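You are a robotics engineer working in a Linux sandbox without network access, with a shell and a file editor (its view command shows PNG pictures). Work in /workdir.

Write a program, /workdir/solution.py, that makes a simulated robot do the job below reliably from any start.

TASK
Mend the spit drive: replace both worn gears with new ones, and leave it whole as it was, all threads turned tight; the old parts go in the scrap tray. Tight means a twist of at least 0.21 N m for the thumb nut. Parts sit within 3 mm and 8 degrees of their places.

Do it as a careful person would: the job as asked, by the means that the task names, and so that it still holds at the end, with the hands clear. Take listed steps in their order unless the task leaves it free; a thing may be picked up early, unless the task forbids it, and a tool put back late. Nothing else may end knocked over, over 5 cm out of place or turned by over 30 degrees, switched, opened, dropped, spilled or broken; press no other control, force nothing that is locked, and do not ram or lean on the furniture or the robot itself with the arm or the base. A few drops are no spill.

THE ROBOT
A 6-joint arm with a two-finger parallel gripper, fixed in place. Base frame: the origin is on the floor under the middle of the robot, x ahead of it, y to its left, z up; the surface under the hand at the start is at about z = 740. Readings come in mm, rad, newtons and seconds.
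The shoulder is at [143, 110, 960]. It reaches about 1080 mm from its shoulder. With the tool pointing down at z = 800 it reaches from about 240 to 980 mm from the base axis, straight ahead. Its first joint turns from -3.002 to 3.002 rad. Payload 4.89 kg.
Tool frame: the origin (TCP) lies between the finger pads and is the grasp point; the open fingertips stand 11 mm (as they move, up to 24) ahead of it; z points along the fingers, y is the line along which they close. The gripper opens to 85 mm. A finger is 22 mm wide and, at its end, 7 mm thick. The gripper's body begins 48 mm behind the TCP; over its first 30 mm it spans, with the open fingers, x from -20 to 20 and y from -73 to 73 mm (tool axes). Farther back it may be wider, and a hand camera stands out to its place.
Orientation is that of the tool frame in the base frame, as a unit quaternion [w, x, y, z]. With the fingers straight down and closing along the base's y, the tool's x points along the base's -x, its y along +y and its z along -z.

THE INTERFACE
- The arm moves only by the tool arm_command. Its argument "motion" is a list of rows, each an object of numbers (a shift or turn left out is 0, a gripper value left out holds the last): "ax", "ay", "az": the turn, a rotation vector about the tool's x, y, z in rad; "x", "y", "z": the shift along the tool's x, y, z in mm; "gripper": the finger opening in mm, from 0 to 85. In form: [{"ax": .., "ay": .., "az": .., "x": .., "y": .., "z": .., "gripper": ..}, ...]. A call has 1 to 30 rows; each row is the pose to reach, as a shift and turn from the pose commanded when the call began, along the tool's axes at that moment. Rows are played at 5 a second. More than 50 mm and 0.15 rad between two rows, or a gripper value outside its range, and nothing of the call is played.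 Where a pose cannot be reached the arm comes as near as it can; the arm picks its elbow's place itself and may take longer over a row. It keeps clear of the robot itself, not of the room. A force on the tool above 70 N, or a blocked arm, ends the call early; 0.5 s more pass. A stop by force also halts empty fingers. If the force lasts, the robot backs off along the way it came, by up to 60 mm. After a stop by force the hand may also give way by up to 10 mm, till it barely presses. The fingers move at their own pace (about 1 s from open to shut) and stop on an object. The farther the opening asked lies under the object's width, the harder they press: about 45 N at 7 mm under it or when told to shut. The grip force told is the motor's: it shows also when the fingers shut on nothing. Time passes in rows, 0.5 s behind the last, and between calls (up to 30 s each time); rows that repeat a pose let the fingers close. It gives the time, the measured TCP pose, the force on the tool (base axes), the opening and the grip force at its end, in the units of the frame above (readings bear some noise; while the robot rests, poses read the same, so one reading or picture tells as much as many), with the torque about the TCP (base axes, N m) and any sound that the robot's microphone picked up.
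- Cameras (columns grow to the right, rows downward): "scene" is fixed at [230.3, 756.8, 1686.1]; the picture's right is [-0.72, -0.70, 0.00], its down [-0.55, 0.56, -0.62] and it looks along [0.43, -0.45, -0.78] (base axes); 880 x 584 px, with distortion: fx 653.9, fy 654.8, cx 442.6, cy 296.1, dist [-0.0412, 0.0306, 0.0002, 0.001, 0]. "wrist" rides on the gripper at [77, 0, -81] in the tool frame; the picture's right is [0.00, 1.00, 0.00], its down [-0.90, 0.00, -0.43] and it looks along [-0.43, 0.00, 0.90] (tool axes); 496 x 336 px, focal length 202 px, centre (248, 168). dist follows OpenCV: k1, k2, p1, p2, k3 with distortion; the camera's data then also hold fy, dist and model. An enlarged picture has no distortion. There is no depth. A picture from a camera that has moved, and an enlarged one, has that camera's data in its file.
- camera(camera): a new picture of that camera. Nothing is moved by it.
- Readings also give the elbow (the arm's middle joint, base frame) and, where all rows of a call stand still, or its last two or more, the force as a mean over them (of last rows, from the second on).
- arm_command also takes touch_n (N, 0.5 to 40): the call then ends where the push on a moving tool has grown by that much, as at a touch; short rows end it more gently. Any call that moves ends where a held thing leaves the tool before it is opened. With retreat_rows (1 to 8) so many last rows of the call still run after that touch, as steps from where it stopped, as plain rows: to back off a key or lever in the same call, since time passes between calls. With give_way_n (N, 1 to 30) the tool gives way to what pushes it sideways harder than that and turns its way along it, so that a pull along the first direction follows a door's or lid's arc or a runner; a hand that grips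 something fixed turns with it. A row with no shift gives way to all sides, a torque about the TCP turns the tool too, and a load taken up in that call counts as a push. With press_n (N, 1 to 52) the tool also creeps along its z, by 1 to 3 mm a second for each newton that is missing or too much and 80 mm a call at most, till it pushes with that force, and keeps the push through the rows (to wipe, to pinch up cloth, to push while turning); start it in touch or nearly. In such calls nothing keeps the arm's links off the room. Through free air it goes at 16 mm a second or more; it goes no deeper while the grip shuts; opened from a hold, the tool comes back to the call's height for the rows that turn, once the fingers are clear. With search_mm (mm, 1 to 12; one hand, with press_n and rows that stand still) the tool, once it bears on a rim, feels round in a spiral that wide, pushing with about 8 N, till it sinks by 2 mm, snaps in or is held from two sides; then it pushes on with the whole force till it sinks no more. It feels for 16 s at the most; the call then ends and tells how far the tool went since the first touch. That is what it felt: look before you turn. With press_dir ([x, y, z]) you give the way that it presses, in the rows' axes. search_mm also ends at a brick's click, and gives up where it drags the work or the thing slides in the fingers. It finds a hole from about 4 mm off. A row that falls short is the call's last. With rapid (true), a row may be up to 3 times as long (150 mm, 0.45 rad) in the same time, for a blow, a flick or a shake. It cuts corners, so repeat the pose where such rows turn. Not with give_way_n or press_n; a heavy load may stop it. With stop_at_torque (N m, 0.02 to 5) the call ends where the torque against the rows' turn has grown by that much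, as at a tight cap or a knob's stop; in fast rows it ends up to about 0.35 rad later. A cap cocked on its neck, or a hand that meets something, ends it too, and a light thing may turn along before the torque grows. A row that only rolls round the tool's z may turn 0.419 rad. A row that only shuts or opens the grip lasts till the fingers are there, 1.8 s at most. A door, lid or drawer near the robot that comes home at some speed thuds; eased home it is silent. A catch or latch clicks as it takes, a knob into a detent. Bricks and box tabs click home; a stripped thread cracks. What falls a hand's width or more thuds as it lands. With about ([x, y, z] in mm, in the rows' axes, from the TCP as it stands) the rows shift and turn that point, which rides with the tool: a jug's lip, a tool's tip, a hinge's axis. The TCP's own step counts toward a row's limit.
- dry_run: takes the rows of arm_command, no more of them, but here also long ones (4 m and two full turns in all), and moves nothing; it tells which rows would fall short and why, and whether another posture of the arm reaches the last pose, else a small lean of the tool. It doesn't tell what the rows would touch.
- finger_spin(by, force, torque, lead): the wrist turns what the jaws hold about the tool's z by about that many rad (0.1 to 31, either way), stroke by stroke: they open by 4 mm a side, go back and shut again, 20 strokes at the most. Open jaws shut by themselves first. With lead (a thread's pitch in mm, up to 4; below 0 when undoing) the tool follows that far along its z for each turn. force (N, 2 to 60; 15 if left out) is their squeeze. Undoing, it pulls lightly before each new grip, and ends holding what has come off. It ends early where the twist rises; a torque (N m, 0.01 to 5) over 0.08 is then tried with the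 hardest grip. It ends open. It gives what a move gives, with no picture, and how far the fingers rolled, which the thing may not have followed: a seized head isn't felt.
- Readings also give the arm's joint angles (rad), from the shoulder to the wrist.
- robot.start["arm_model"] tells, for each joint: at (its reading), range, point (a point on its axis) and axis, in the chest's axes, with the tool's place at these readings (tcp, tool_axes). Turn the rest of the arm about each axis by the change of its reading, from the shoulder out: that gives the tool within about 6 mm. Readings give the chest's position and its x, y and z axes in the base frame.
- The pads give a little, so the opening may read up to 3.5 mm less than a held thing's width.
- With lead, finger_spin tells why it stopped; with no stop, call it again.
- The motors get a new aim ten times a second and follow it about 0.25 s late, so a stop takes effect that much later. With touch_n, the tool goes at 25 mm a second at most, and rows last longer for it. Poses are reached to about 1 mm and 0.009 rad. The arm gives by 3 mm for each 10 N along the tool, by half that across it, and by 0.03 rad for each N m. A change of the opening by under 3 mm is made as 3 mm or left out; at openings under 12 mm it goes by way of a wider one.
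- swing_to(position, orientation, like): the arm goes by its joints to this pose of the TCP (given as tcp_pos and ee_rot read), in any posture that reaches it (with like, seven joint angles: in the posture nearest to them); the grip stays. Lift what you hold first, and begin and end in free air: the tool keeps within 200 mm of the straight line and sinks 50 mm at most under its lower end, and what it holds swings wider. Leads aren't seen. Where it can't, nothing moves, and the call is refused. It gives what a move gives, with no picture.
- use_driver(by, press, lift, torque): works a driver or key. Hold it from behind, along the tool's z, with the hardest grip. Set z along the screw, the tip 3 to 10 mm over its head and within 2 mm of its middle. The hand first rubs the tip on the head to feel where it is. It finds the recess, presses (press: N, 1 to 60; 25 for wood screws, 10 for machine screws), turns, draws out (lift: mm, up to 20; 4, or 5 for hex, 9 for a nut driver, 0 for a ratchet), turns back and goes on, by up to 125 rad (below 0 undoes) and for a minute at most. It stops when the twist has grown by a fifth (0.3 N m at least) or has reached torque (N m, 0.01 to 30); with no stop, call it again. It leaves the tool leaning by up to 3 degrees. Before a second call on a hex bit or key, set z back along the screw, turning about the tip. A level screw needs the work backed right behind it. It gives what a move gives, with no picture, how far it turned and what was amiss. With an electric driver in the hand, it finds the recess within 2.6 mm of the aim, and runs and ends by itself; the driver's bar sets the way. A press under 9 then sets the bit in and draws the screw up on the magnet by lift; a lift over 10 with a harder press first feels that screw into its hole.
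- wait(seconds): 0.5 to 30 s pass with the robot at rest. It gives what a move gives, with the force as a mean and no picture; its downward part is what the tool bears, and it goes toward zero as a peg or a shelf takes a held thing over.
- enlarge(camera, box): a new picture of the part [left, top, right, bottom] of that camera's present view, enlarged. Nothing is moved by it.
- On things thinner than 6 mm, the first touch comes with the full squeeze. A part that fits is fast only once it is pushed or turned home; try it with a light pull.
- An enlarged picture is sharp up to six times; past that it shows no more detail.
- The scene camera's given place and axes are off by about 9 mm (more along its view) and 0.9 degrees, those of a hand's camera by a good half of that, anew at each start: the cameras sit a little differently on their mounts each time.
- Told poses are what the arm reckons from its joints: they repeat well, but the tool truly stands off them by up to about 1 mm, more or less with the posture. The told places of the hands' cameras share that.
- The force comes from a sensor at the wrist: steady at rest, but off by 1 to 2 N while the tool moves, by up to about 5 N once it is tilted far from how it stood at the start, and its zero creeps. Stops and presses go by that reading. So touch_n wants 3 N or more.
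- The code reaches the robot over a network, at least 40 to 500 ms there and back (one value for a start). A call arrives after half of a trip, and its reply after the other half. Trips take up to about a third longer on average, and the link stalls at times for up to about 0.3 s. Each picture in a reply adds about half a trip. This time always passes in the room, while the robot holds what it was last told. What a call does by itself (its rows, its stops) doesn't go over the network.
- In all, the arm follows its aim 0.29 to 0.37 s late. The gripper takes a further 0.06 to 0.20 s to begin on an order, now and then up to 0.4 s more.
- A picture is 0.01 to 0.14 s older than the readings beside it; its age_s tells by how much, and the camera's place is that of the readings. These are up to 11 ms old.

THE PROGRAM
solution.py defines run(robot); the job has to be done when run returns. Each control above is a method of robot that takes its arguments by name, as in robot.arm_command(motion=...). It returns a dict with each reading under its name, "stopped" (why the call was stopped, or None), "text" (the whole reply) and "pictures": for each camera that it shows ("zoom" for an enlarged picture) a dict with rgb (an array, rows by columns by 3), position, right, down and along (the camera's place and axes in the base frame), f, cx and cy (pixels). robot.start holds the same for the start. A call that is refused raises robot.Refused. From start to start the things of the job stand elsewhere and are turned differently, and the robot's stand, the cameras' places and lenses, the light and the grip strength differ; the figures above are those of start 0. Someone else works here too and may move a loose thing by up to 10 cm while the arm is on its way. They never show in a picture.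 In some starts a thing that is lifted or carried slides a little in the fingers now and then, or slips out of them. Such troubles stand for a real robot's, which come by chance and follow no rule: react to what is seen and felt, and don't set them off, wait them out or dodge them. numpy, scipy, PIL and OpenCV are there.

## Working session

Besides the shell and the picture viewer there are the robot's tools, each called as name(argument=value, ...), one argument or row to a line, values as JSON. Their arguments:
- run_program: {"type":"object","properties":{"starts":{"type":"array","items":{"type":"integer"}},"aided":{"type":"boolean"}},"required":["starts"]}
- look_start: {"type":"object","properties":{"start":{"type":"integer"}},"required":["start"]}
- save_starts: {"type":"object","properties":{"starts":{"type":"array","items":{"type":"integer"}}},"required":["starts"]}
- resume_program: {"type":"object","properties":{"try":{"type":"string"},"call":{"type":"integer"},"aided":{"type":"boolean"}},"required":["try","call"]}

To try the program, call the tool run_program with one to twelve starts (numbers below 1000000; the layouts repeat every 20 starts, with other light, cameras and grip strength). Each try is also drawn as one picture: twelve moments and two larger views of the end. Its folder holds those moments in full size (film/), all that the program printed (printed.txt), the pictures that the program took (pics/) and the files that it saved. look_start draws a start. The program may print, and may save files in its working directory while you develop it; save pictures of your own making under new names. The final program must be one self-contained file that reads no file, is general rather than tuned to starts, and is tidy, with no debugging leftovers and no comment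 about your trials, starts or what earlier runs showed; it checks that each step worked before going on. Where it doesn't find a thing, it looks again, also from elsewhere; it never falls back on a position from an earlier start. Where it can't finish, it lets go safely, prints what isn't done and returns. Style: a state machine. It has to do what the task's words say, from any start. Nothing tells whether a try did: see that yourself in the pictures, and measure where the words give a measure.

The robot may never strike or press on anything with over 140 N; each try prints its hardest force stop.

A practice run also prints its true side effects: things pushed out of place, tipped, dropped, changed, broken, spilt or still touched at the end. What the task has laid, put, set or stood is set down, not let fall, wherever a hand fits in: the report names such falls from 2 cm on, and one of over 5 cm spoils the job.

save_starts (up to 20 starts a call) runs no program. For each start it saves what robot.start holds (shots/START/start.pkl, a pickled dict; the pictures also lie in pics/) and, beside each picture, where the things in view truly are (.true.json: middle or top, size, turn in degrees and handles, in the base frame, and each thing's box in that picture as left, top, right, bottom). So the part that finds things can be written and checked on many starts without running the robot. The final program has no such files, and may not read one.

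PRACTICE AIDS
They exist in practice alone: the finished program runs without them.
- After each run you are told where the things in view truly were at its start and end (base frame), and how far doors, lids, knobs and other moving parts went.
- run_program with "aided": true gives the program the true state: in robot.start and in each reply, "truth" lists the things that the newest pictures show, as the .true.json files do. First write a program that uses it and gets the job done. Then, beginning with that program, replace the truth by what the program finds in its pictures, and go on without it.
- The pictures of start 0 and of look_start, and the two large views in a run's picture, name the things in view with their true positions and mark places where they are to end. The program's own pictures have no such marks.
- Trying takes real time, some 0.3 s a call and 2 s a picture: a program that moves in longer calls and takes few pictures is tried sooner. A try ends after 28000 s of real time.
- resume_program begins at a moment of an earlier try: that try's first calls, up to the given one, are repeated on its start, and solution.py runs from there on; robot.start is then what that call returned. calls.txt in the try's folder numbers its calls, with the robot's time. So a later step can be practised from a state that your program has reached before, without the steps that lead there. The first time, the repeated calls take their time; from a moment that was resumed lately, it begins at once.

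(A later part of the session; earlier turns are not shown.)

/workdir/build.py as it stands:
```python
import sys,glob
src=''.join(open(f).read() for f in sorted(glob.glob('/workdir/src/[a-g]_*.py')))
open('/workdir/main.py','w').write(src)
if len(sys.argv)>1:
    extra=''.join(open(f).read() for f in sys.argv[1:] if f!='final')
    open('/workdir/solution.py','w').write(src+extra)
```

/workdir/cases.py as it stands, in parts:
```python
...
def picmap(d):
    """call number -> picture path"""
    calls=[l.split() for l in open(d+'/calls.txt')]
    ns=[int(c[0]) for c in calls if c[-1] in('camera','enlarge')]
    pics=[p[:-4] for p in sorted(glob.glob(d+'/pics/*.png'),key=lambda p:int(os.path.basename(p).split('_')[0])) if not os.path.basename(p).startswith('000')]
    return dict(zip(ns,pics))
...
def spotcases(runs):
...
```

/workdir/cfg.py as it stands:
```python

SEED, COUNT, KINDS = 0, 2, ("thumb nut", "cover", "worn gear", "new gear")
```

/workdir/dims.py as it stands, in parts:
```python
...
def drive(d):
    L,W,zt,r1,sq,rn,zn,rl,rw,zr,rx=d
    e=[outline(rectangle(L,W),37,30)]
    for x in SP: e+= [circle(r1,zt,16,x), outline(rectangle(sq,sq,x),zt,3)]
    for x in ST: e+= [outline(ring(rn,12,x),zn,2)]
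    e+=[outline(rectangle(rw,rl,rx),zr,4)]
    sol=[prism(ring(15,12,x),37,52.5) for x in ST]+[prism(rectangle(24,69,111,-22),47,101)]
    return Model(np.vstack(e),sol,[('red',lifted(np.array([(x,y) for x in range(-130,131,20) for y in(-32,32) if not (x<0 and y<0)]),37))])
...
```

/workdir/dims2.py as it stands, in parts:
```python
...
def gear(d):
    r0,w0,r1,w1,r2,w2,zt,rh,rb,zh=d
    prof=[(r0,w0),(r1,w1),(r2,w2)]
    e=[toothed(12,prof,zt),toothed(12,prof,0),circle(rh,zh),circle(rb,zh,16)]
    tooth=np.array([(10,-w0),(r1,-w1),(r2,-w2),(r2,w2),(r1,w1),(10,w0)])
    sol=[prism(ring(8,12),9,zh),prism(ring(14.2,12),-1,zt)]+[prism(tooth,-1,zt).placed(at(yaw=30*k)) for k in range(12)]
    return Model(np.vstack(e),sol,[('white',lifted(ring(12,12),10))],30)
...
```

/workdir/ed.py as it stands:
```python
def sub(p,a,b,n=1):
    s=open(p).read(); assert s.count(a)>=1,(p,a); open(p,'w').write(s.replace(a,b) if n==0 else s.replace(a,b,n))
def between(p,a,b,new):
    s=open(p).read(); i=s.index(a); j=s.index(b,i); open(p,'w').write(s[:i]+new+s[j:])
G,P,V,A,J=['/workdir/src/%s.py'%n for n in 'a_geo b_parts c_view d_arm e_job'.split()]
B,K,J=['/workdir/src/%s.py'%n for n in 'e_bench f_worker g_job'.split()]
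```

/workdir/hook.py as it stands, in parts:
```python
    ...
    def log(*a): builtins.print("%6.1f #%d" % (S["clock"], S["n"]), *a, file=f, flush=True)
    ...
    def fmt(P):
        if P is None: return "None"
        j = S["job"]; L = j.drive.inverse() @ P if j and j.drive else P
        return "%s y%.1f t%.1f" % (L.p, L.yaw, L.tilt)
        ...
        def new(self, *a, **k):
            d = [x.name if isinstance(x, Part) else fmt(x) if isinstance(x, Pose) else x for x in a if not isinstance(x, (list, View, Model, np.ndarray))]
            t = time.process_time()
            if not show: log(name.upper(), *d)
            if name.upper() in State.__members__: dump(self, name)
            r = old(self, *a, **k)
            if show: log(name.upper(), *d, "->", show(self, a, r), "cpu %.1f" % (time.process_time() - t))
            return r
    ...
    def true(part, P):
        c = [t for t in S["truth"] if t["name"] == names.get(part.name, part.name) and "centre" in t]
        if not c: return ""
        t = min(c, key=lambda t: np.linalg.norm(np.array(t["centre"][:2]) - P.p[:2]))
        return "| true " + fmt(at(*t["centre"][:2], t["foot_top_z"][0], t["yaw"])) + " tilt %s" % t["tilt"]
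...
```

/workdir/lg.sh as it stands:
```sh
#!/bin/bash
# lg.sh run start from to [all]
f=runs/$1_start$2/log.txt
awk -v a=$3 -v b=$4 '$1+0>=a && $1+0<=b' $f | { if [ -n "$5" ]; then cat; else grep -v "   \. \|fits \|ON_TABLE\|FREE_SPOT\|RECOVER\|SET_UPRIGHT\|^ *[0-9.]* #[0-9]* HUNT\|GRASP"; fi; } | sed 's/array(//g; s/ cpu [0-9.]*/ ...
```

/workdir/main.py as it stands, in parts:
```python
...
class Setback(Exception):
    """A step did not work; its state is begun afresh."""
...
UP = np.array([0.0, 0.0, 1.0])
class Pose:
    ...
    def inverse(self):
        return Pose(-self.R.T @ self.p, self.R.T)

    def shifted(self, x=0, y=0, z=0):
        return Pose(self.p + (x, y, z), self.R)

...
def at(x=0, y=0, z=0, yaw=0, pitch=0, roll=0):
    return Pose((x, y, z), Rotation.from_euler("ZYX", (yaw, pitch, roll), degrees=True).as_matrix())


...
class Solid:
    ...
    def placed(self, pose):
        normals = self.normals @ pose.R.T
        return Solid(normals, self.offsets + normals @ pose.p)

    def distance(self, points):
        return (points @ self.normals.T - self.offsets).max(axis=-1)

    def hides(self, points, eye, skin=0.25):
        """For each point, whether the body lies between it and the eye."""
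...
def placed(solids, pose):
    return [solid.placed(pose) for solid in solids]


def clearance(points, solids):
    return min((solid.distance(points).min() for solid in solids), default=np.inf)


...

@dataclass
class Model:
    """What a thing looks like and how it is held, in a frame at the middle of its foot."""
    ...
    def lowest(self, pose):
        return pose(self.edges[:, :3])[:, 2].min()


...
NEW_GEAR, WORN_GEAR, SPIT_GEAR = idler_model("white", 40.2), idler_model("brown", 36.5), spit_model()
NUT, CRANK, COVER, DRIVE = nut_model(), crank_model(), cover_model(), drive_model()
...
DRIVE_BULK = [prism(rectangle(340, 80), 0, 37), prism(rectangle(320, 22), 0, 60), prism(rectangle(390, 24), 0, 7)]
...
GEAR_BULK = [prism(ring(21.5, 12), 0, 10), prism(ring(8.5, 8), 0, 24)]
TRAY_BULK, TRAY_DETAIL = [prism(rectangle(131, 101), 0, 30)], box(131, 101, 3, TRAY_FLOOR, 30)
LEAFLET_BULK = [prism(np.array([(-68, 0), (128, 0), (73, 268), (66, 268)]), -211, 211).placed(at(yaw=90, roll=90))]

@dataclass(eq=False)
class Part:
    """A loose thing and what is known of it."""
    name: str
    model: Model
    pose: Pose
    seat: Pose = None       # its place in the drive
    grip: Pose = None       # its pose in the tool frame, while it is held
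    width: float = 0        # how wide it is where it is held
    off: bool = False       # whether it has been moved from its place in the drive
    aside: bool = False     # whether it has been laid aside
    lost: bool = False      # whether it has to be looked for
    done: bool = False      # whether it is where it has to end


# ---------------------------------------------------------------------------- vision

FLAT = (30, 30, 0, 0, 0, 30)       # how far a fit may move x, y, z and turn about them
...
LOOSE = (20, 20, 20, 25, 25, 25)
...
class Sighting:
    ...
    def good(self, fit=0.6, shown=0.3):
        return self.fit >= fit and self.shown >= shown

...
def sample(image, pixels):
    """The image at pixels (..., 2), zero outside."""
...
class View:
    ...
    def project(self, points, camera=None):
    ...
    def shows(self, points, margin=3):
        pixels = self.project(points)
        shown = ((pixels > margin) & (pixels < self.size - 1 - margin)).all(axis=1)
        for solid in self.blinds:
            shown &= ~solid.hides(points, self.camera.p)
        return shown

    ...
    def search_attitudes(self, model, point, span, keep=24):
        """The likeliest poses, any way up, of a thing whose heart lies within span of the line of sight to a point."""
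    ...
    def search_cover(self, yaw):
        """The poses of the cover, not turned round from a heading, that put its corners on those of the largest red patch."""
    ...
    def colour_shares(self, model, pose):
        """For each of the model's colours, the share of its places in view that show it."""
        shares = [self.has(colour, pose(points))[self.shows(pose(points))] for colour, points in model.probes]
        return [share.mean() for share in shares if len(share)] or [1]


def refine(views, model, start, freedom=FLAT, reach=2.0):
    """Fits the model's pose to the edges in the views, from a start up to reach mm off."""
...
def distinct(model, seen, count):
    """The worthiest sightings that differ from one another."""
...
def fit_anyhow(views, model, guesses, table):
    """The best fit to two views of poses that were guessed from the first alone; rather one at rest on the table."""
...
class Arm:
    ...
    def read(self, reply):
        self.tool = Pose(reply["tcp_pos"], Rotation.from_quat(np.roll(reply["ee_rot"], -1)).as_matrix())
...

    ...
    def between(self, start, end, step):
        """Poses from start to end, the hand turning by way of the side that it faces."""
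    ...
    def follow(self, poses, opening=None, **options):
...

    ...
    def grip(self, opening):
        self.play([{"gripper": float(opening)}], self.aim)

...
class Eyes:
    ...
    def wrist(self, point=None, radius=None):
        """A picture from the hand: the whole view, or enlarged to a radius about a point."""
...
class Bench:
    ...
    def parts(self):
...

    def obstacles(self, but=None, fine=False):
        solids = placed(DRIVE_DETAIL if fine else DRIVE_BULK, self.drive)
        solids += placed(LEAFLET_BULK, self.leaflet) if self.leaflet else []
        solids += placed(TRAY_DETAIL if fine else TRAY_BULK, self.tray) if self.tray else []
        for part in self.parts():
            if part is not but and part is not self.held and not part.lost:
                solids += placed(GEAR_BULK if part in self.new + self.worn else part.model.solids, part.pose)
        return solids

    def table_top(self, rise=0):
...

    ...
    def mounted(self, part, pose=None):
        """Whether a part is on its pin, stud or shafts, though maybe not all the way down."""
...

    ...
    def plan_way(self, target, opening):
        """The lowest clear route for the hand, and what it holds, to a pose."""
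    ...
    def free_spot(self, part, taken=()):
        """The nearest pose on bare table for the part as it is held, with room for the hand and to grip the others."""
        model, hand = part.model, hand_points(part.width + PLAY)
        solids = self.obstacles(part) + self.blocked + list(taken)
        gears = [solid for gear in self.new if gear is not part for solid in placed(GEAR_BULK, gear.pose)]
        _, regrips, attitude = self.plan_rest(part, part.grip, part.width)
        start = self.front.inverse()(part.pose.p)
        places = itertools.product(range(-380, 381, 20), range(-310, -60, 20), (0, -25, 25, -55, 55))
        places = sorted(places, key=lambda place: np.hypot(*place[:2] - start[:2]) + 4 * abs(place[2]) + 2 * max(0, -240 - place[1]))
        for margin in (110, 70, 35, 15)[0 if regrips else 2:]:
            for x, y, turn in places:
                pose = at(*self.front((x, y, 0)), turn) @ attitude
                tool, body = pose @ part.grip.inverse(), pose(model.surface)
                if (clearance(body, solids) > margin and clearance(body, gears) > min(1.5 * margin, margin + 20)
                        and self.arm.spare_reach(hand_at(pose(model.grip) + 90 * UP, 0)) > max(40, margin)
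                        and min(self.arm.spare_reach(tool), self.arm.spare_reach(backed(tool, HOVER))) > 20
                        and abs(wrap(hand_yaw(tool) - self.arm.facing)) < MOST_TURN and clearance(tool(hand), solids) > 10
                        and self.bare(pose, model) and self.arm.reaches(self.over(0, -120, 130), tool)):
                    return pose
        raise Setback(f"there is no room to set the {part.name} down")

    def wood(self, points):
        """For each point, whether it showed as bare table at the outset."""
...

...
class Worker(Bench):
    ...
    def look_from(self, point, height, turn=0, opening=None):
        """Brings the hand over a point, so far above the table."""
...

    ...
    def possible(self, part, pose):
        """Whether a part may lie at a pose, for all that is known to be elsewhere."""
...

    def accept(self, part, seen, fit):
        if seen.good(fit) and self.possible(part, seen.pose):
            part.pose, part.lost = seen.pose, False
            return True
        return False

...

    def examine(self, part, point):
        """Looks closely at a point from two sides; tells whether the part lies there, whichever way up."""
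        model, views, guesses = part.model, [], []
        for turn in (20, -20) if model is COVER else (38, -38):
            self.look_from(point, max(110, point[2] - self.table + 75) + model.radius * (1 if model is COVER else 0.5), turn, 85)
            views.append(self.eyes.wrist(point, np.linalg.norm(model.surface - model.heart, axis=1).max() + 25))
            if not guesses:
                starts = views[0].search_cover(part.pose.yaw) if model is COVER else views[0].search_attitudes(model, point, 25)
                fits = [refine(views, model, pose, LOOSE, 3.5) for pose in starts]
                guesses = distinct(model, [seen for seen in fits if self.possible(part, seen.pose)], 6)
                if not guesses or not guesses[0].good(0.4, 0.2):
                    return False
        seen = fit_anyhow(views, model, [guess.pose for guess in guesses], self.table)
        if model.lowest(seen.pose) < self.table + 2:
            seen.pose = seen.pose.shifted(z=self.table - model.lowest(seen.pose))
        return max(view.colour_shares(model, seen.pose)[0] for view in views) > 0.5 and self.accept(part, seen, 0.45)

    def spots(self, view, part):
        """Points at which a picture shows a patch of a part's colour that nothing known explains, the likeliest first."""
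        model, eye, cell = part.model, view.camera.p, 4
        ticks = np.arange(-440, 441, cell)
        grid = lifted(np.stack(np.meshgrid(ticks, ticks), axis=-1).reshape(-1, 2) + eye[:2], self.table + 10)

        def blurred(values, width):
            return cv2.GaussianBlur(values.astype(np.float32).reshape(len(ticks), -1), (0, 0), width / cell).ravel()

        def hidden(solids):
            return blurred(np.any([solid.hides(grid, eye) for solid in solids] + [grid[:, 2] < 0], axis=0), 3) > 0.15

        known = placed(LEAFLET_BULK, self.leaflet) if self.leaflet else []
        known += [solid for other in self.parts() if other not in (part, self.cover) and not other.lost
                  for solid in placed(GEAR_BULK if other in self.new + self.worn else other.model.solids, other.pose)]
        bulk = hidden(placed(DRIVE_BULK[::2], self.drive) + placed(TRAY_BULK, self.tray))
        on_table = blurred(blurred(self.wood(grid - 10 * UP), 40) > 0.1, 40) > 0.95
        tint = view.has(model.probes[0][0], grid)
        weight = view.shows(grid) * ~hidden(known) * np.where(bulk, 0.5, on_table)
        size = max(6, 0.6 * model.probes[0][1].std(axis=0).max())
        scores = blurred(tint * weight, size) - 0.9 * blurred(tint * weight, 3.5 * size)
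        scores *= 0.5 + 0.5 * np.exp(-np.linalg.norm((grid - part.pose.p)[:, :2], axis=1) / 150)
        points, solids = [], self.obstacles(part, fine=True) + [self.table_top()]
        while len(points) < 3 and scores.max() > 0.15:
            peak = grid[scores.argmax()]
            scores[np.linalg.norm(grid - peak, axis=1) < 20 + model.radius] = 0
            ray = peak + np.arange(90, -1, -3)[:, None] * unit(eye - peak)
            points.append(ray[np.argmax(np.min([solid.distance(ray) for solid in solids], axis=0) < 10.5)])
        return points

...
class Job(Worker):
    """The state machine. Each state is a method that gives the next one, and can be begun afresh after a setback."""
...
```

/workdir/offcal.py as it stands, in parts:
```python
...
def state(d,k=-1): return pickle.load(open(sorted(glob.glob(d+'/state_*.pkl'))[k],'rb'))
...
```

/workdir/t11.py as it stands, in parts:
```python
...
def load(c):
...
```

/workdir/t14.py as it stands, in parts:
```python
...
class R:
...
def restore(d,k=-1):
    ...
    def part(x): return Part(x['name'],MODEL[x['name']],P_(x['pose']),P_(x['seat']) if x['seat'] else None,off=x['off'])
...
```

View /workdir/m.png

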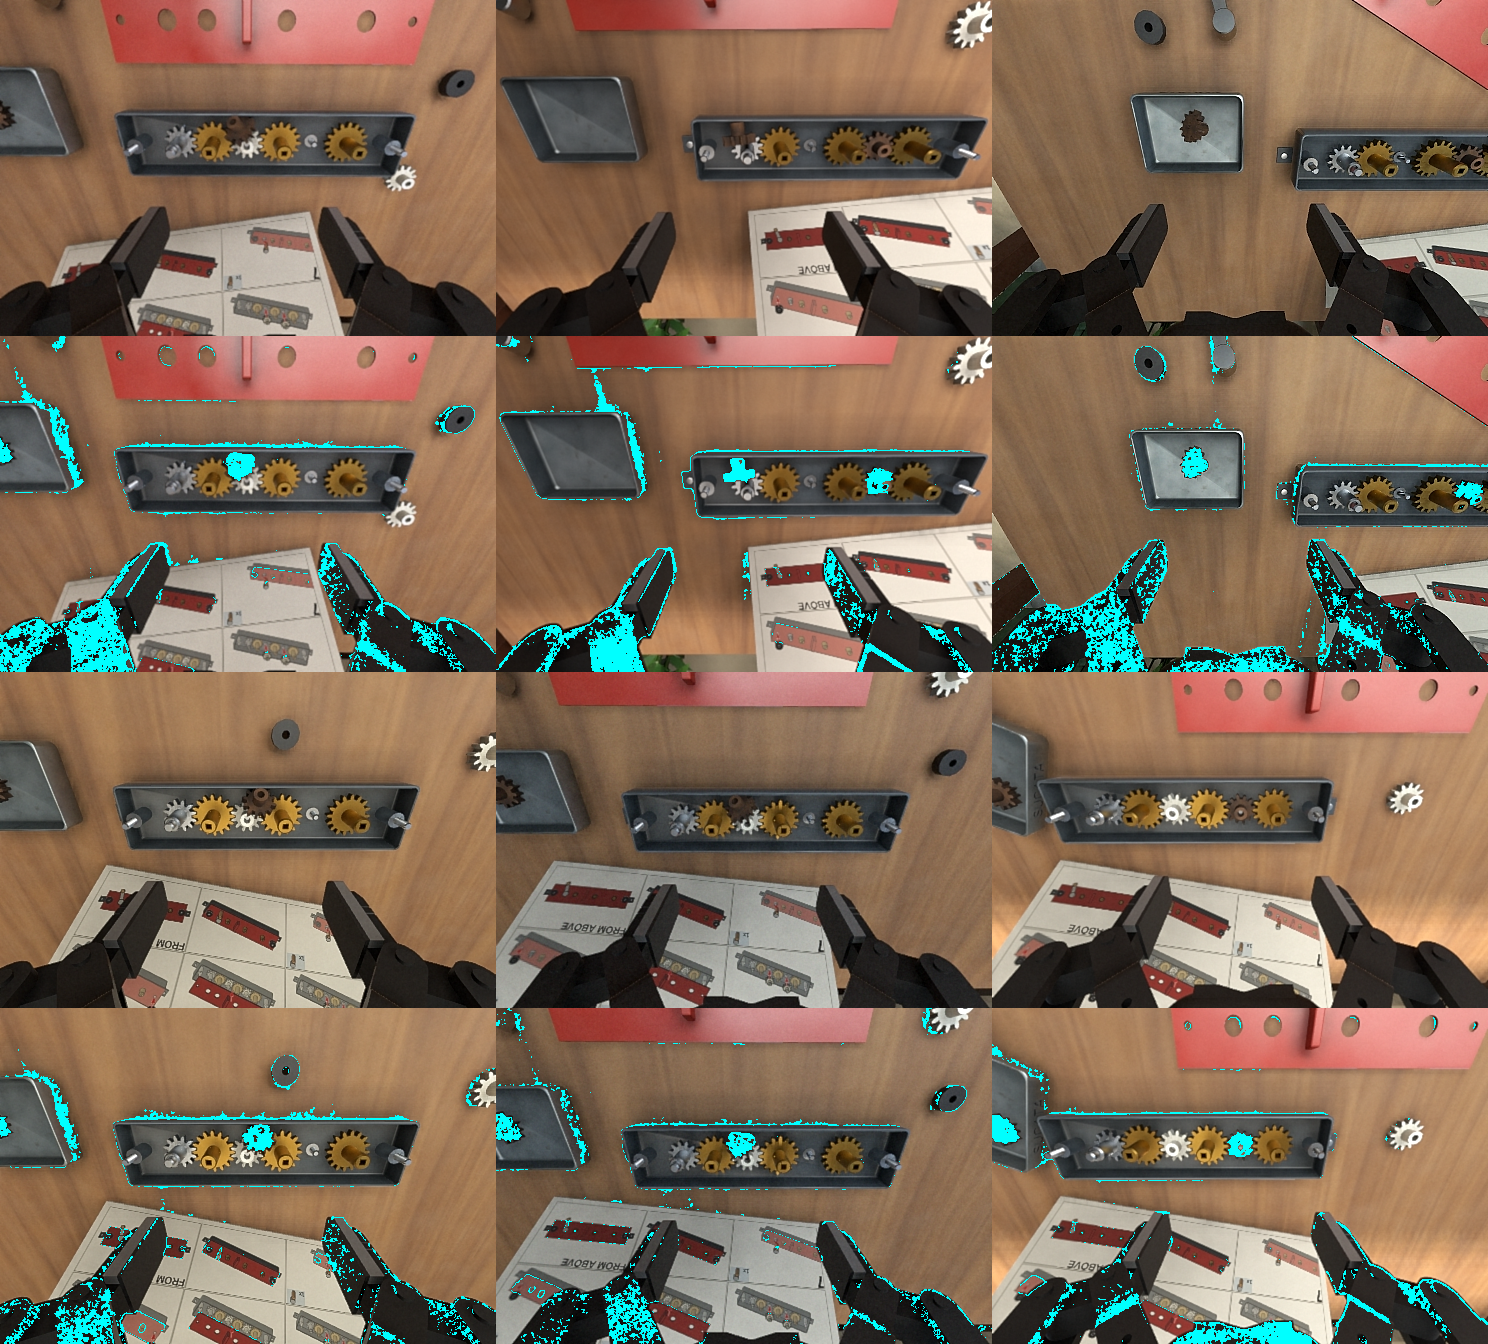

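```bash
cd /workdir; cat > e2.py <<'EOF'
from ed import *
between(K,'''        known = placed(LEAFLET_BULK''','''        points, solids = [],''','''        others = [other for other in self.parts() if other not in (part, self.cover) and not other.lost]
        known = placed(LEAFLET_BULK, self.leaflet) if self.leaflet else []
        known += [solid for other in others if other.model is model or part not in self.new + self.worn for solid in other.bulk()]
        bulk = hidden(placed(DRIVE_BULK[::2], self.drive) + placed(TRAY_BULK, self.tray))
        on_table = blurred(blurred(self.wood(grid - 10 * UP), 40) > 0.1, 40) > 0.95
        patches = cv2.morphologyEx(view.colours[model.probes[0][0]], cv2.MORPH_OPEN, np.ones((3, 3)))
        tint = sample(patches, view.project(grid)) * view.shows(grid) * ~hidden(known)
        tint *= np.where(bulk, 1 if model is WORN_GEAR else 0.6, on_table)
        size = max(6, 0.6 * model.probes[0][1].std(axis=0).max())
        scores = blurred(tint, size) - 0.9 * blurred(tint, 3.5 * size)
        scores *= 0.45 + 0.55 * np.exp(-(np.linalg.norm((grid - part.pose.p)[:, :2], axis=1) / 130) ** 2)
''')
sub(K,"scores.max() > 0.15","scores.max() > 0.12")
sub(P,'''    done: bool = False      # whether it is where it has to end
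''','''    done: bool = False      # whether it is where it has to end

    def bulk(self):
        return placed(GEAR_BULK if self.model in (NEW_GEAR, WORN_GEAR) else self.model.solids, self.pose)
''')
sub(P,'''@dataclass
class Model:''','''@dataclass(eq=False)
class Model:''')
sub(B,'''        for part in self.parts():
            if part is not but and part is not self.held and not part.lost:
                solids += placed(GEAR_BULK if part in self.new + self.worn else part.model.solids, part.pose)
        return solids
''','''        return solids + [solid for part in self.parts() if part not in (but, self.held) and not part.lost for solid in part.bulk()]
''')
sub(B,"for solid in placed(GEAR_BULK, gear.pose)]","for solid in gear.bulk()]")
EOF
python3 e2.py; python3 build.py; sed -i 's/            peak = grid\[scores.argmax()\]/            peak = grid[scores.argmax()]; SC.append(round(float(scores.max()),2))/' main.py
cat > t20.py <<'EOF'
from t14 import *
last=None
for c in spotcases(sys.argv[1:]):
    if not c['first']: continue
    d=c['dir']
    ks=[int(p[-7:-4]) for p in sorted(glob.glob(d+'/state_*.pkl'))]
    ki=max(i for i,x in enumerate(ks) if x<=c['n'])
    try: b,k=restore(d,ki)
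    except Exception as e: continue
    v=W(c['pic'],85,*k)
    cand=[p for p in b.parts() if p.name==c['name']]
    S=state(d,ki)['job']
    if c['name']=='worn gear': part=next((p for p,x in zip(b.worn,S['worn']) if not x['done']),b.worn[0])
    elif c['name']=='new gear': part=next((p for p,x in zip(b.new,S['new']) if not x['done']),b.new[0])
    else: part=min(cand,key=lambda p:np.linalg.norm(b.drive.inverse()(p.pose.p)[:2]-c['true'][:2]))
    part.pose=at(*v.tool.p[:2],b.table+40); SC.clear()
    r=[b.drive.inverse()(p) for p in b.spots(v,part)]
    print(d[-11:],c['n'],c['name'],c['tilt'],c['true'],'|',[('%.0f'%np.linalg.norm(p[:2]-c['true'][:2]),s,round(p[2])) for p,s in zip(r,SC)])
EOF
python3 t20.py 022 2>&1 | awk '{k=$1" "$3" "$6" "$7} !s[k]++' | cut -c1-170
```

```text
022_start21 156 new gear 3 [-66.3 -15.8  32.8] | [('3', 0.39, 33), ('129', 0.3, 12), ('136', 0.26, 10)]
022_start21 209 new gear 0 [-280.4 -109.7    0.8] | [('5', 0.67, 10), ('107', 0.37, 24), ('341', 0.28, 10)]
022_start21 243 worn gear 48 [ 31.7 -22.9   5.8] | [('7', 0.6, 36), ('200', 0.14, 21)]
2_start22 level drive [685.1 299.9 739.8] -90.08 mount [-1.4 -0.2 -1.7] [-0.2 -0.3 -0.2] [0.96, 0.9, 0.84, 0.69, 0.76]
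022_start22 167 new gear 0 [-306.9  -82.5    0.2] | [('3', 0.67, 10), ('329', 0.3, 10), ('309', 0.18, 10)]
2_start24 level drive [635.  500.1 739.1] -90.01 mount [-1.  -5.   1.9] [-0.1 -0.1  0.3] [0.96, 0.86, 0.87, 0.72, 0.75]
022_start24 161 worn gear 0 [194.1 -32.    0.9] | [('7', 0.58, 10), ('117', 0.2, 44), ('52', 0.17, 44)]
022_start24 193 new gear 0 [ -64.9 -211.     0.9] | [('7', 0.59, 10), ('347', 0.29, 10), ('393', 0.29, 10)]
022_start24 239 thumb nut 0 [-157.9  -90.     0.9] | [('3', 0.74, 10), ('60', 0.34, 45), ('45', 0.27, 39)]
022_start25 65 thumb nut 0 [ 274.1 -122.9   48.8] | [('37', 0.7, 10), ('142', 0.32, 17), ('382', 0.29, 10)]
022_start25 94 thumb nut 90 [ -21.1 -302.6   -5.2] | [('5', 0.72, 10), ('417', 0.17, 40), ('402', 0.16, 28)]
022_start25 112 thumb nut 0 [ -20.  -229.6    0.8] | [('1', 0.73, 10), ('252', 0.19, 58), ('213', 0.17, 27)]
022_start25 208 worn gear 49 [ 32.2 -22.7   1.8] | [('7', 0.64, 30), ('200', 0.27, 26), ('74', 0.23, 44)]
022_start25 302 worn gear 0 [332.2 -33.    4.8] | [('302', 0.28, 31), ('83', 0.2, 40), ('37', 0.13, 40)]
022_start26 120 worn gear 102 [114.6 -24.3  10. ] | [('7', 0.67, 30), ('116', 0.3, 34), ('149', 0.23, 38)]
2_start27 level drive [684.7 400.1 739.1] -89.99 mount [-3.7  2.9  0.1] [-0.2  0.5 -0.6] [0.95, 0.85, 0.91, 0.7, 0.75]
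022_start27 71 thumb nut 0 [ 340.2 -149.8   41.9] | [('62', 0.61, 10), ('357', 0.27, 10), ('72', 0.26, 40)]
022_start27 97 thumb nut 90 [-266.8 -292.8   -5.1] | [('2', 0.69, 10), ('284', 0.26, 17), ('307', 0.18, 54)]
022_start27 116 thumb nut 0 [-199.8 -247.8    0.9] | [('3', 0.74, 10), ('230', 0.29, 17), ('458', 0.24, 10)]
022_start27 266 thumb nut 0 [ -33.8 -130.8   50.9] | [('47', 0.7, 10), ('224', 0.35, 10), ('82', 0.26, 32)]
022_start27 343 thumb nut 90 [ -77.8 -163.8   -5.1] | [('8', 0.72, 10), ('135', 0.21, 30), ('114', 0.21, 31)]
022_start27 362 thumb nut 0 [ -79.8 -172.8    0.9] | [('1', 0.74, 10), ('142', 0.22, 30), ('123', 0.22, 31)]
022_start29 120 worn gear 131 [299.2 -43.   -8.3] | [('2', 0.61, 13)]
022_start29 303 worn gear 0 [-62.8   0.1   8.7] | [('372', 0.3, 12), ('202', 0.22, 43), ('293', 0.22, 36)]
022_start30 65 thumb nut 0 [ 320.3 -121.5    0.7] | [('2', 0.65, 10), ('396', 0.27, 10), ('39', 0.26, 40)]
022_start30 161 worn gear 44 [  7.3 -23.7   4.7] | [('7', 0.63, 27), ('224', 0.24, 21), ('49', 0.21, 44)]
022_start31 65 thumb nut 0 [302.3 -56.3   1.1] | [('1', 0.72, 10), ('120', 0.25, 39), ('47', 0.25, 39)]
022_start31 86 thumb nut 0 [340.3 -69.3   1.1] | [('1', 0.74, 10), ('123', 0.21, 39), ('72', 0.21, 40)]
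022_start31 179 worn gear 0 [-62.8   0.6   9.1] | [('12', 0.56, 30)]
2_start32 level drive [734.8 349.  738.4] -90.11 mount [ 0.5 -4.  -0.7] [-0.2 -0.2 -0.1] [0.9, 0.88, 0.88, 0.7, 0.76]
022_start32 65 thumb nut 0 [ 10.3 -81.9   1.6] | [('3', 0.71, 10), ('61', 0.3, 36), ('32', 0.3, 37)]
022_start32 184 cover 0 [  61.6 -271.8    1.6] | [('70', 0.39, 10), ('125', 0.13, 10)]
022_start32 203 cover 0 [  42.5 -210.8    1.6] | [('6', 0.41, 10)]
022_start32 264 thumb nut 0 [-116.7  -77.1    1.6] | [('2', 0.71, 10), ('56', 0.31, 36), ('44', 0.28, 36)]
```

```bash
cd /workdir; ./lg.sh 022 21 55 90; ./lg.sh 022 21 380 412 all | cut -c1-200; ./lg.sh 022 24 425 470
```

```text
 64.2 #18 SPOTS new gear -> [[-176.6, 134.7, 10. ]), [-56. , 112.8, 12.3]), [297.3, 69.4, 11.8])]
 67.6 #20 guesses [(0.89, 0), (0.76, 180), (0.34, 149), (0.31, 125), (0.3, 58), (0.26, 95)]
 73.1 #22 anyhow fit 0.92 shown 0.58 [-177.2 141.3 0.1] y-39.5 t0.1
 73.1 #22 EXAMINE new gear -> at [-177.1 141.1 7. ] True [-177.2 141.3 0. ] y-39.5 t0.1 | true [-177.3 141.2 0.8] y-39.0 t0.0 tilt 0
 73.1 #22 PULL_CRANK
 80.4 #24 INSPECT crank -> True [105. -2. 48.] y15.5 t1.7 | true [110.7 -23.9 47.8] y15.0 t0.0 tilt 2
 86.2 #27 PRINT drops {'new gear1': 'carry 0.7', 'worn gear1': 'carry 0.2'}
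 88.5 #28 PARK crank
 380.8 #150 . arm_co 10 [-66.3 -19.8 111.8] y95.9 t0.1 F [0.5, 0.6, 0.7] Mz -0.01 w 14.8 
 380.8 #150 DROP new gear [-66.5 -19.2 74. ] y-17.5 t0.0
 382.2 #151 . arm_co 1 [-66.5 -19.9 111.7] y96.4 t0.2 F [0.2, 0.4, 0.5] Mz -0.02 w 24.0 
 383.6 #152 . arm_co 1 [-66.5 -19.9 111.8] y96.4 t0.1 F [0.2, 0.6, 0.4] Mz -0.02 w 0.0 
 383.6 #152 PRINT fit the new gears: injected slip of the new gear
 383.6 #152 RECOVER
 385.1 #153 . arm_co 1 [-66.5 -19.9 111.8] y96.4 t0.1 F [0.0, 0.3, 0.4] Mz -0.02 w 30.0 
 386.5 #154 . arm_co 3 [-66.8 -19.4 130.6] y96.4 t0.3 F [0.4, -0.2, 0.4] Mz 0.01 w 30.0 
 386.5 #154 HUNT new gear
 387.9 #155 . arm_co 3 [-66.8 -20.2 184.9] y89.7 t0.2 F [0.5, 0.4, 0.4] Mz -0.02 w 84.8 
 387.9 #156 ON_TABLE 3 0.55 [-66.5 -19.2 0. ] y90.0 t0.0 400 -> []
 387.9 #156 SPOTS new gear -> [[-84. , 116.2, 12.3]), [-44.2, 110.1, 10. ]), [273.6, 72.8, 11.7])]
 391.2 #157 . arm_co 7 [-83.5 115.2 120.7] y128.0 t0.3 F [0.1, 0.2, -0.1] Mz -0.01 w 84.8 
 391.2 #158 guesses [(0.55, 102), (0.47, 109), (0.44, 109), (0.4, 78), (0.38, 71), (0.24, 73)]
 396.2 #159 . arm_co 12 [-83.5 115.9 120.2] y51.9 t0.1 F [0.6, 0.8, 0.3] Mz -0.01 w 84.8 
 396.2 #160 anyhow fit 0.50 shown 0.39 [-59.5 108. 58.4] y-63.4 t59.9
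 396.2 #160 EXAMINE new gear -> at [-84. 116.2 12.3] True [-59.5 108. 58.4] y-63.4 t59.9 | true [-66.3 -15.8 32.8] y-11.0 t0.0 tilt 3
 396.2 #160 SET_UPRIGHT new gear
 396.2 #161 PLAN_RESCUE new gear -> [-54. 115.5 73.3] y79.7 t22.8 w 40.2 euler [-10.3 -18.6 13.5] room 3.3
 402.6 #162 . arm_co 6 [-41.5 127.4 115.1] y79.8 t22.9 F [0.2, 0.0, 0.8] Mz 0.01 w 48.8 
 402.6 #162 GRASP new gear [-54. 115.5 73.3] y-100.3 t157.2 40.2
 404.4 #163 . arm_co 5 [-46.9 121.8 95.5] y79.8 t22.9 F [0.2, -0.3, 0.8] Mz 0.03 w 48.8 
 407.4 #164 . arm_co 11 {'touch_n': 6} [-54.3 115.7 74. ] y79.6 t22.5 F [-1.1, 0.0, 2.8] Mz -0.01 w 48.8 
 409.1 #165 . arm_co 1 [-53.7 115.9 73.2] y79.6 t22.5 F [0.0, -0.4, 0.8] Mz 0.02 w 0.0 
 409.1 #165 PRINT fit the new gears: the new gear is not in the fingers
 409.1 #165 RECOVER
 410.7 #166 . arm_co 1 [-53.8 115.9 73.2] y79.6 t22.5 F [0.3, -0.1, 0.5] Mz 0.05 w 30.0 
 433.9 #181 SIGHT_TRAY -> [305.2 -37. 0. ] y0.0 t0.0
 433.9 #182 INSPECT worn gear -> True [278.2 -37.2 4. ] y-147.7 t0.0 | true [278.1 -38. 4.9] y-88.0 t0.0 tilt 0
 433.9 #182 FIT_GEAR
 438.1 #184 MESHING_PHASE [-63. -0.1 8. ] y15.0 t0.0 -> 15.008079619549363
 440.4 #186 INSPECT new gear -> True [-102.1 -168.5 0. ] y8.7 t0.0 | true [-101.9 -168. 0.9] y-81.0 t0.0 tilt 0
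 445.7 #189 PRINT fit the new gears: the new gear is not in the fingers
 450.7 #193 SPOTS new gear -> [[ -69.2, -216.9, 10. ]), [-93.2, 135.1, 10. ]), [ 66.8, 159.1, 10. ])]
 453.7 #195 guesses [(0.88, 0), (0.8, 180), (0.43, 161), (0.37, 136), (0.33, 20), (0.31, 47)]
 458.3 #197 anyhow fit 0.90 shown 0.60 [ -64.3 -211.4 0.5] y-82.0 t0.2
 458.3 #197 EXAMINE new gear -> at [ -64.2 -210.7 7. ] True [ -64.3 -211.4 0.1] y-82.0 t0.2 | true [ -64.9 -211. 0.9] y-82.0 t0.0 tilt 0
 463.2 #199 INSPECT new gear -> True [ -64.4 -211.5 0. ] y-82.0 t0.0 | true [ -64.9 -211. 0.9] y-82.0 t0.0 tilt 0
 463.2 #199 FIT_GEAR
 465.6 #201 MESHING_PHASE [-63. -0.1 8. ] y15.0 t0.0 -> 14.975787307219704
 468.0 #203 INSPECT new gear -> True [ -64.4 -211.5 0. ] y-82.0 t0.0 | true [ -64.9 -211. 0.9] y-82.0 t0.0 tilt 0
```

```bash
cd /workdir; for d in runs/022_start* runs/021_start*; do echo $d $(grep "SIGHT_LEAFLET" $d/log.txt | sed 's/.*->//; s/cpu.*//; s/  */ /g'); done; cat lay.py | head -30; ls runs/022_start21
```

```text
runs/022_start21 [115.7 165.7 0. ] y-7.0 t0.0
runs/022_start22 [ -6.8 230.4 0. ] y6.0 t0.0
runs/022_start24 [ 96.8 241.9 0. ] y8.7 t0.0
runs/022_start25 [116.2 224.1 0. ] y10.5 t0.0
runs/022_start26 [-114.1 157.7 0. ] y6.1 t0.0
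runs/022_start27 [-12.1 259.4 0. ] y4.1 t0.0
runs/022_start29 [-129.2 200.8 0. ] y9.6 t0.0
runs/022_start30 [ 40.8 197.7 0. ] y-13.2 t0.0
runs/022_start31 [ 20.6 208. 0. ] y-12.0 t0.0
runs/022_start32 [-61.2 192.3 0. ] y0.9 t0.0
runs/021_start0 [115.8 146.9 0. ] y-1.4 t0.0
runs/021_start13 [126. 204.9 0. ] y-2.0 t0.0
runs/021_start16 [-43.5 167.3 0. ] y-0.6 t0.0
runs/021_start17 [ 36.6 254.6 0. ] y-1.4 t0.0
runs/021_start18 [ 17.9 204.8 0. ] y-0.1 t0.0
runs/021_start19 [-65.8 206. 0. ] y10.8 t0.0
runs/021_start3 [ 13.5 228.8 0. ] y11.9 t0.0
runs/021_start8 [-62.5 208.7 0. ] y-3.2 t0.0
import pickle,json,glob,numpy as np,cv2
def truth(s):
    T=json.load(open(glob.glob(f'shots/{s}/pics/*scene.true.json')[0]))
    return T['things'] if isinstance(T,dict) else T
if __name__=='__main__':
    for t in truth(0): print(t)
    tiles=[]
    for s in range(20):
        T=truth(s)
        cov=[t for t in T if t['name']=='drive cover'][0]
        a=np.radians(cov['yaw']); R=np.array([[np.cos(a),-np.sin(a)],[np.sin(a),np.cos(a)]]); O=np.array(cov['centre'][:2])
        k=0.33
        im=np.full((300,400,3),255,np.uint8)
        P=lambda p:tuple(int(v) for v in (np.array([200+30,110])+np.array([1,-1])*k*(R.T@(np.array(p[:2])-O))))
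        cv2.circle(im,P([60,0]),int(920*k),(200,200,200),1)
        for t in T:
            c=np.array(t.get('centre',t.get('top')))[:2]; sz=t['size']; y=np.radians(t.get('yaw',0))
            if t['name'] in('idler gear','thumb nut'): cv2.circle(im,P(c),int(sz[0]/2*k),(255,0,0) if 'idler' in t['name'] else (0,0,0),-1)
            elif sz[0]<1000:
                Q=np.array([[np.cos(y),-np.sin(y)],[np.sin(y),np.cos(y)]])
                pts=[P(c+Q@(np.array([sx*sz[0],sy*sz[1]])/2)) for sx,sy in((1,1),(1,-1),(-1,-1),(-1,1))]
                cv2.polylines(im,[np.array(pts)],True,(0,0,200) if 'cover' in t['name'] else (90,90,90),1)
        cv2.putText(im,str(s),(5,20),0,0.7,(0,0,0),2); cv2.rectangle(im,(0,0),(399,299),(0,0,0),1)
        tiles.append(im)
    cv2.imwrite('lay.png',np.vstack([np.hstack(tiles[i*4:i*4+4]) for i in range(5)]))
calls.txt
film
film.png
log.txt
offcal.pkl
pics
printed.txt
solution.py
state_000.pkl
state_001.pkl
state_016.pkl
state_022.pkl
state_034.pkl
state_068.pkl
state_102.pkl
state_113.pkl
state_130.pkl
state_215.pkl
state_230.pkl
```

```bash
cd /workdir; python3 - <<'EOF'
from t14 import *
import cv2
d='runs/022_start21'; pm=picmap(d); m,dr,wood,slack=cal(d)
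ims=[pic(pm[n])['rgb'] for n in (18,156)]
sc=[p for k,p in sorted(pm.items()) if p.endswith('scene')][0]
s=cv2.resize(pic(sc)['rgb'],(506,336))
cv2.imwrite('m.png',np.hstack(ims+[s])[...,::-1])
import json
t=json.load(open('shots/1/pics/000_scene.true.json')) if os.path.exists('shots/1/pics/000_scene.true.json') else None
print([ (x['name'],x.get('centre') or x.get('middle'),x.get('yaw')) for x in (t if isinstance(t,list) else t['things']) if 'leaf' in x['name'] or 'card' in x['name'] or 'sheet' in x['name']], dr.p, dr.yaw)
print([x['name'] for x in (t if isinstance(t,list) else t['things'])])
EOF
```

```text
[('leaflet', [926.0, 131.0, 873.0], -97.0)] [734.7 249.9 739.2] -89.98357085106431
['spit gear', 'spit gear', 'spit gear', 'idler gear', 'idler gear', 'crank gear', 'drive cover', 'thumb nut', 'thumb nut', 'hand crank', 'scrap tray', 'scrap tray', 'leaflet']
```

View /workdir/m.png

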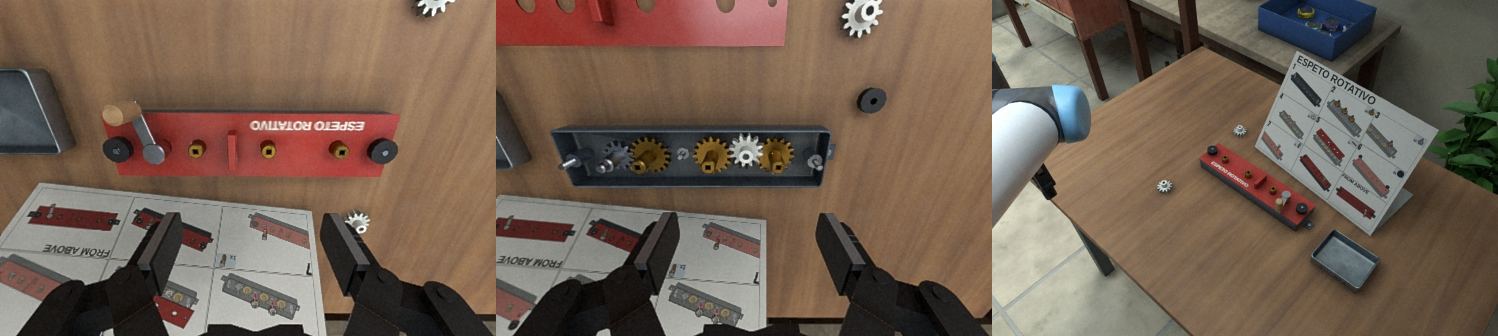

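```bash
cd /workdir; cat > e2.py <<'EOF'
from ed import *
between(K,'''        def hidden(solids):''','''        on_table = blurred(''','''        def hidden(solids, margin):
            return np.any([solid.hides(grid, eye, -margin) for solid in solids] + [np.zeros(len(grid))], axis=0)

        others = [other for other in self.parts() if other not in (part, self.cover) and not other.lost]
        alike = [solid for other in others if other.model is model or part not in self.new + self.worn for solid in other.bulk()]
        known = hidden(alike, 4) | hidden(placed(LEAFLET_BULK, self.leaflet) if self.leaflet else [], 12)
        bulk = hidden(placed(DRIVE_BULK[::2], self.drive) + placed(TRAY_BULK, self.tray), 4)
''')
sub(K,"view.shows(grid) * ~hidden(known)","view.shows(grid) * ~known")
between(K,'''    def examine(self, part, point):''','''    def spots(self''','''    def examine(self, part, point):
        """Looks closely at a point from two sides; tells whether the part lies there, whichever way up."""
        model, views, guesses = part.model, [], []
        nearby = [solid for solid in self.obstacles(part, fine=True) if solid.distance(point) < 2 * model.radius + 20]
        for turn in (20, -20) if model is COVER else (38, -38):
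            self.look_from(point, max(110, point[2] - self.table + 75) + model.radius * (1 if model is COVER else 0.5), turn, 85)
            views.append(self.eyes.wrist(point, np.linalg.norm(model.surface - model.heart, axis=1).max() + 25))
            views[-1].blinds += nearby
            if not guesses:
                starts = views[0].search_cover(part.pose.yaw) if model is COVER else views[0].search_attitudes(model, point, 25)
                fits = [refine(views, model, pose, LOOSE, 3.5) for pose in starts]
                guesses = distinct(model, [seen for seen in fits if self.possible(part, seen.pose)], 6)
                if not guesses or not guesses[0].good(0.4, 0.15):
                    return False
        seen = fit_anyhow(views, model, [guess.pose for guess in guesses], self.table)
        if model.lowest(seen.pose) < self.table + 2:
            seen.pose = seen.pose.shifted(z=self.table - model.lowest(seen.pose))
        borne = clearance(seen.pose(model.edges[:, :3]), nearby + [self.table_top()]) < 6
        coloured = max(view.colour_shares(model, seen.pose)[0] for view in views) > 0.5
        return borne and coloured and self.accept(part, seen, 0.55 if model.round else 0.48)

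''')
sub(K,"if seen.good(fit) and self.possible","if seen.good(fit, 0.25) and self.possible")
EOF
python3 e2.py; python3 build.py; sed -i 's/            peak = grid\[scores.argmax()\]/            peak = grid[scores.argmax()]; SC.append(round(float(scores.max()),2))/' main.py; python3 t20.py 022 2>&1 | awk '{k=$1" "$3" "$6" "$7} !s[k]++' | grep "gear\|cover" | cut -c1-170
cat > exp5.py <<'EOF'


def _exp():
    import random, os
    plan = {"left": COUNT, "armed": None}
    random.seed(os.urandom(8))
    def drop(j):
        log("DROP", j.held.name, fmt(j.arm.aim @ j.held.grip)); plan["armed"] = None; plan["left"] -= 1
        j.arm.grip(j.held.width + 8); j.arm.grip(0)
        raise Setback("injected slip of the " + j.held.name)
    oldl, oldt = Job.lift, Job.travel
    def lift(j, part, height):
        plan["armed"] = None
        if not plan.get("busy") and part.name in KINDS and plan["left"] > 0 and random.random() < CHANCE and plan.get(id(part), 0) < 2:
            plan["armed"] = "lift" if j.mounted(part) and random.random() < 0.3 else "carry"; plan[id(part)] = plan.get(id(part), 0) + 1
        if plan["armed"] == "lift":
            oldl(j, part, height * random.uniform(0.3, 1)); drop(j)
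        oldl(j, part, height)
    def travel(j, target, opening=None):
        if j.held and plan.get("armed"):
            route = j.plan_way(target, j.arm.width)
            poses = [p for leg in zip((j.arm.aim,) + route, route) for p in j.arm.between(*leg, 15)]
            at_ = [j.drive.inverse()((p @ j.held.grip).p) for p in poses]
            over = [i for i, p in enumerate(at_) if abs(p[0]) < 175 and abs(p[1]) < 45]
            i = random.choice(over if over and random.random() < 0.85 else range(len(poses)))
            j.arm.follow(poses[:i + 1]); drop(j)
        oldt(j, target, opening)
    olds = Job.set_upright
    def upright(j, part):
        plan["busy"] = True
        try: olds(j, part)
        finally: plan["busy"] = False
    Job.lift, Job.travel, Job.set_upright = lift, travel, upright
_exp()
EOF
printf '\nCOUNT, KINDS, CHANCE = 3, ("worn gear", "new gear"), 0.6\n' > cfg.py
python3 build.py hook.py cfg.py exp5.py; python3 -c "import ast;ast.parse(open('solution.py').read())"
```

```text
022_start21 156 new gear 3 [-66.3 -15.8  32.8] | [('3', 0.39, 33), ('80', 0.19, 56), ('79', 0.18, 31)]
022_start21 209 new gear 0 [-280.4 -109.7    0.8] | [('5', 0.67, 10), ('341', 0.28, 10), ('377', 0.26, 10)]
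022_start21 243 worn gear 48 [ 31.7 -22.9   5.8] | [('7', 0.6, 36), ('200', 0.14, 21)]
022_start22 167 new gear 0 [-306.9  -82.5    0.2] | [('3', 0.67, 10), ('329', 0.3, 10), ('309', 0.18, 10)]
022_start24 161 worn gear 0 [194.1 -32.    0.9] | [('7', 0.58, 10), ('117', 0.2, 44), ('52', 0.17, 44)]
022_start24 193 new gear 0 [ -64.9 -211.     0.9] | [('7', 0.59, 10), ('339', 0.26, 10), ('385', 0.26, 10)]
022_start25 208 worn gear 49 [ 32.2 -22.7   1.8] | [('7', 0.64, 30), ('200', 0.27, 26), ('74', 0.23, 44)]
022_start25 302 worn gear 0 [332.2 -33.    4.8] | [('302', 0.28, 31), ('83', 0.2, 40), ('37', 0.13, 40)]
022_start26 120 worn gear 102 [114.6 -24.3  10. ] | [('7', 0.67, 30), ('116', 0.3, 34), ('149', 0.23, 38)]
022_start29 120 worn gear 131 [299.2 -43.   -8.3] | [('2', 0.61, 13)]
022_start29 303 worn gear 0 [-62.8   0.1   8.7] | [('372', 0.3, 12), ('202', 0.22, 43), ('293', 0.22, 36)]
022_start30 161 worn gear 44 [  7.3 -23.7   4.7] | [('7', 0.63, 27), ('224', 0.24, 21), ('49', 0.21, 44)]
022_start31 179 worn gear 0 [-62.8   0.6   9.1] | [('12', 0.56, 30)]
022_start32 184 cover 0 [  61.6 -271.8    1.6] | [('70', 0.39, 10), ('125', 0.13, 10)]
022_start32 203 cover 0 [  42.5 -210.8    1.6] | [('6', 0.41, 10)]
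```

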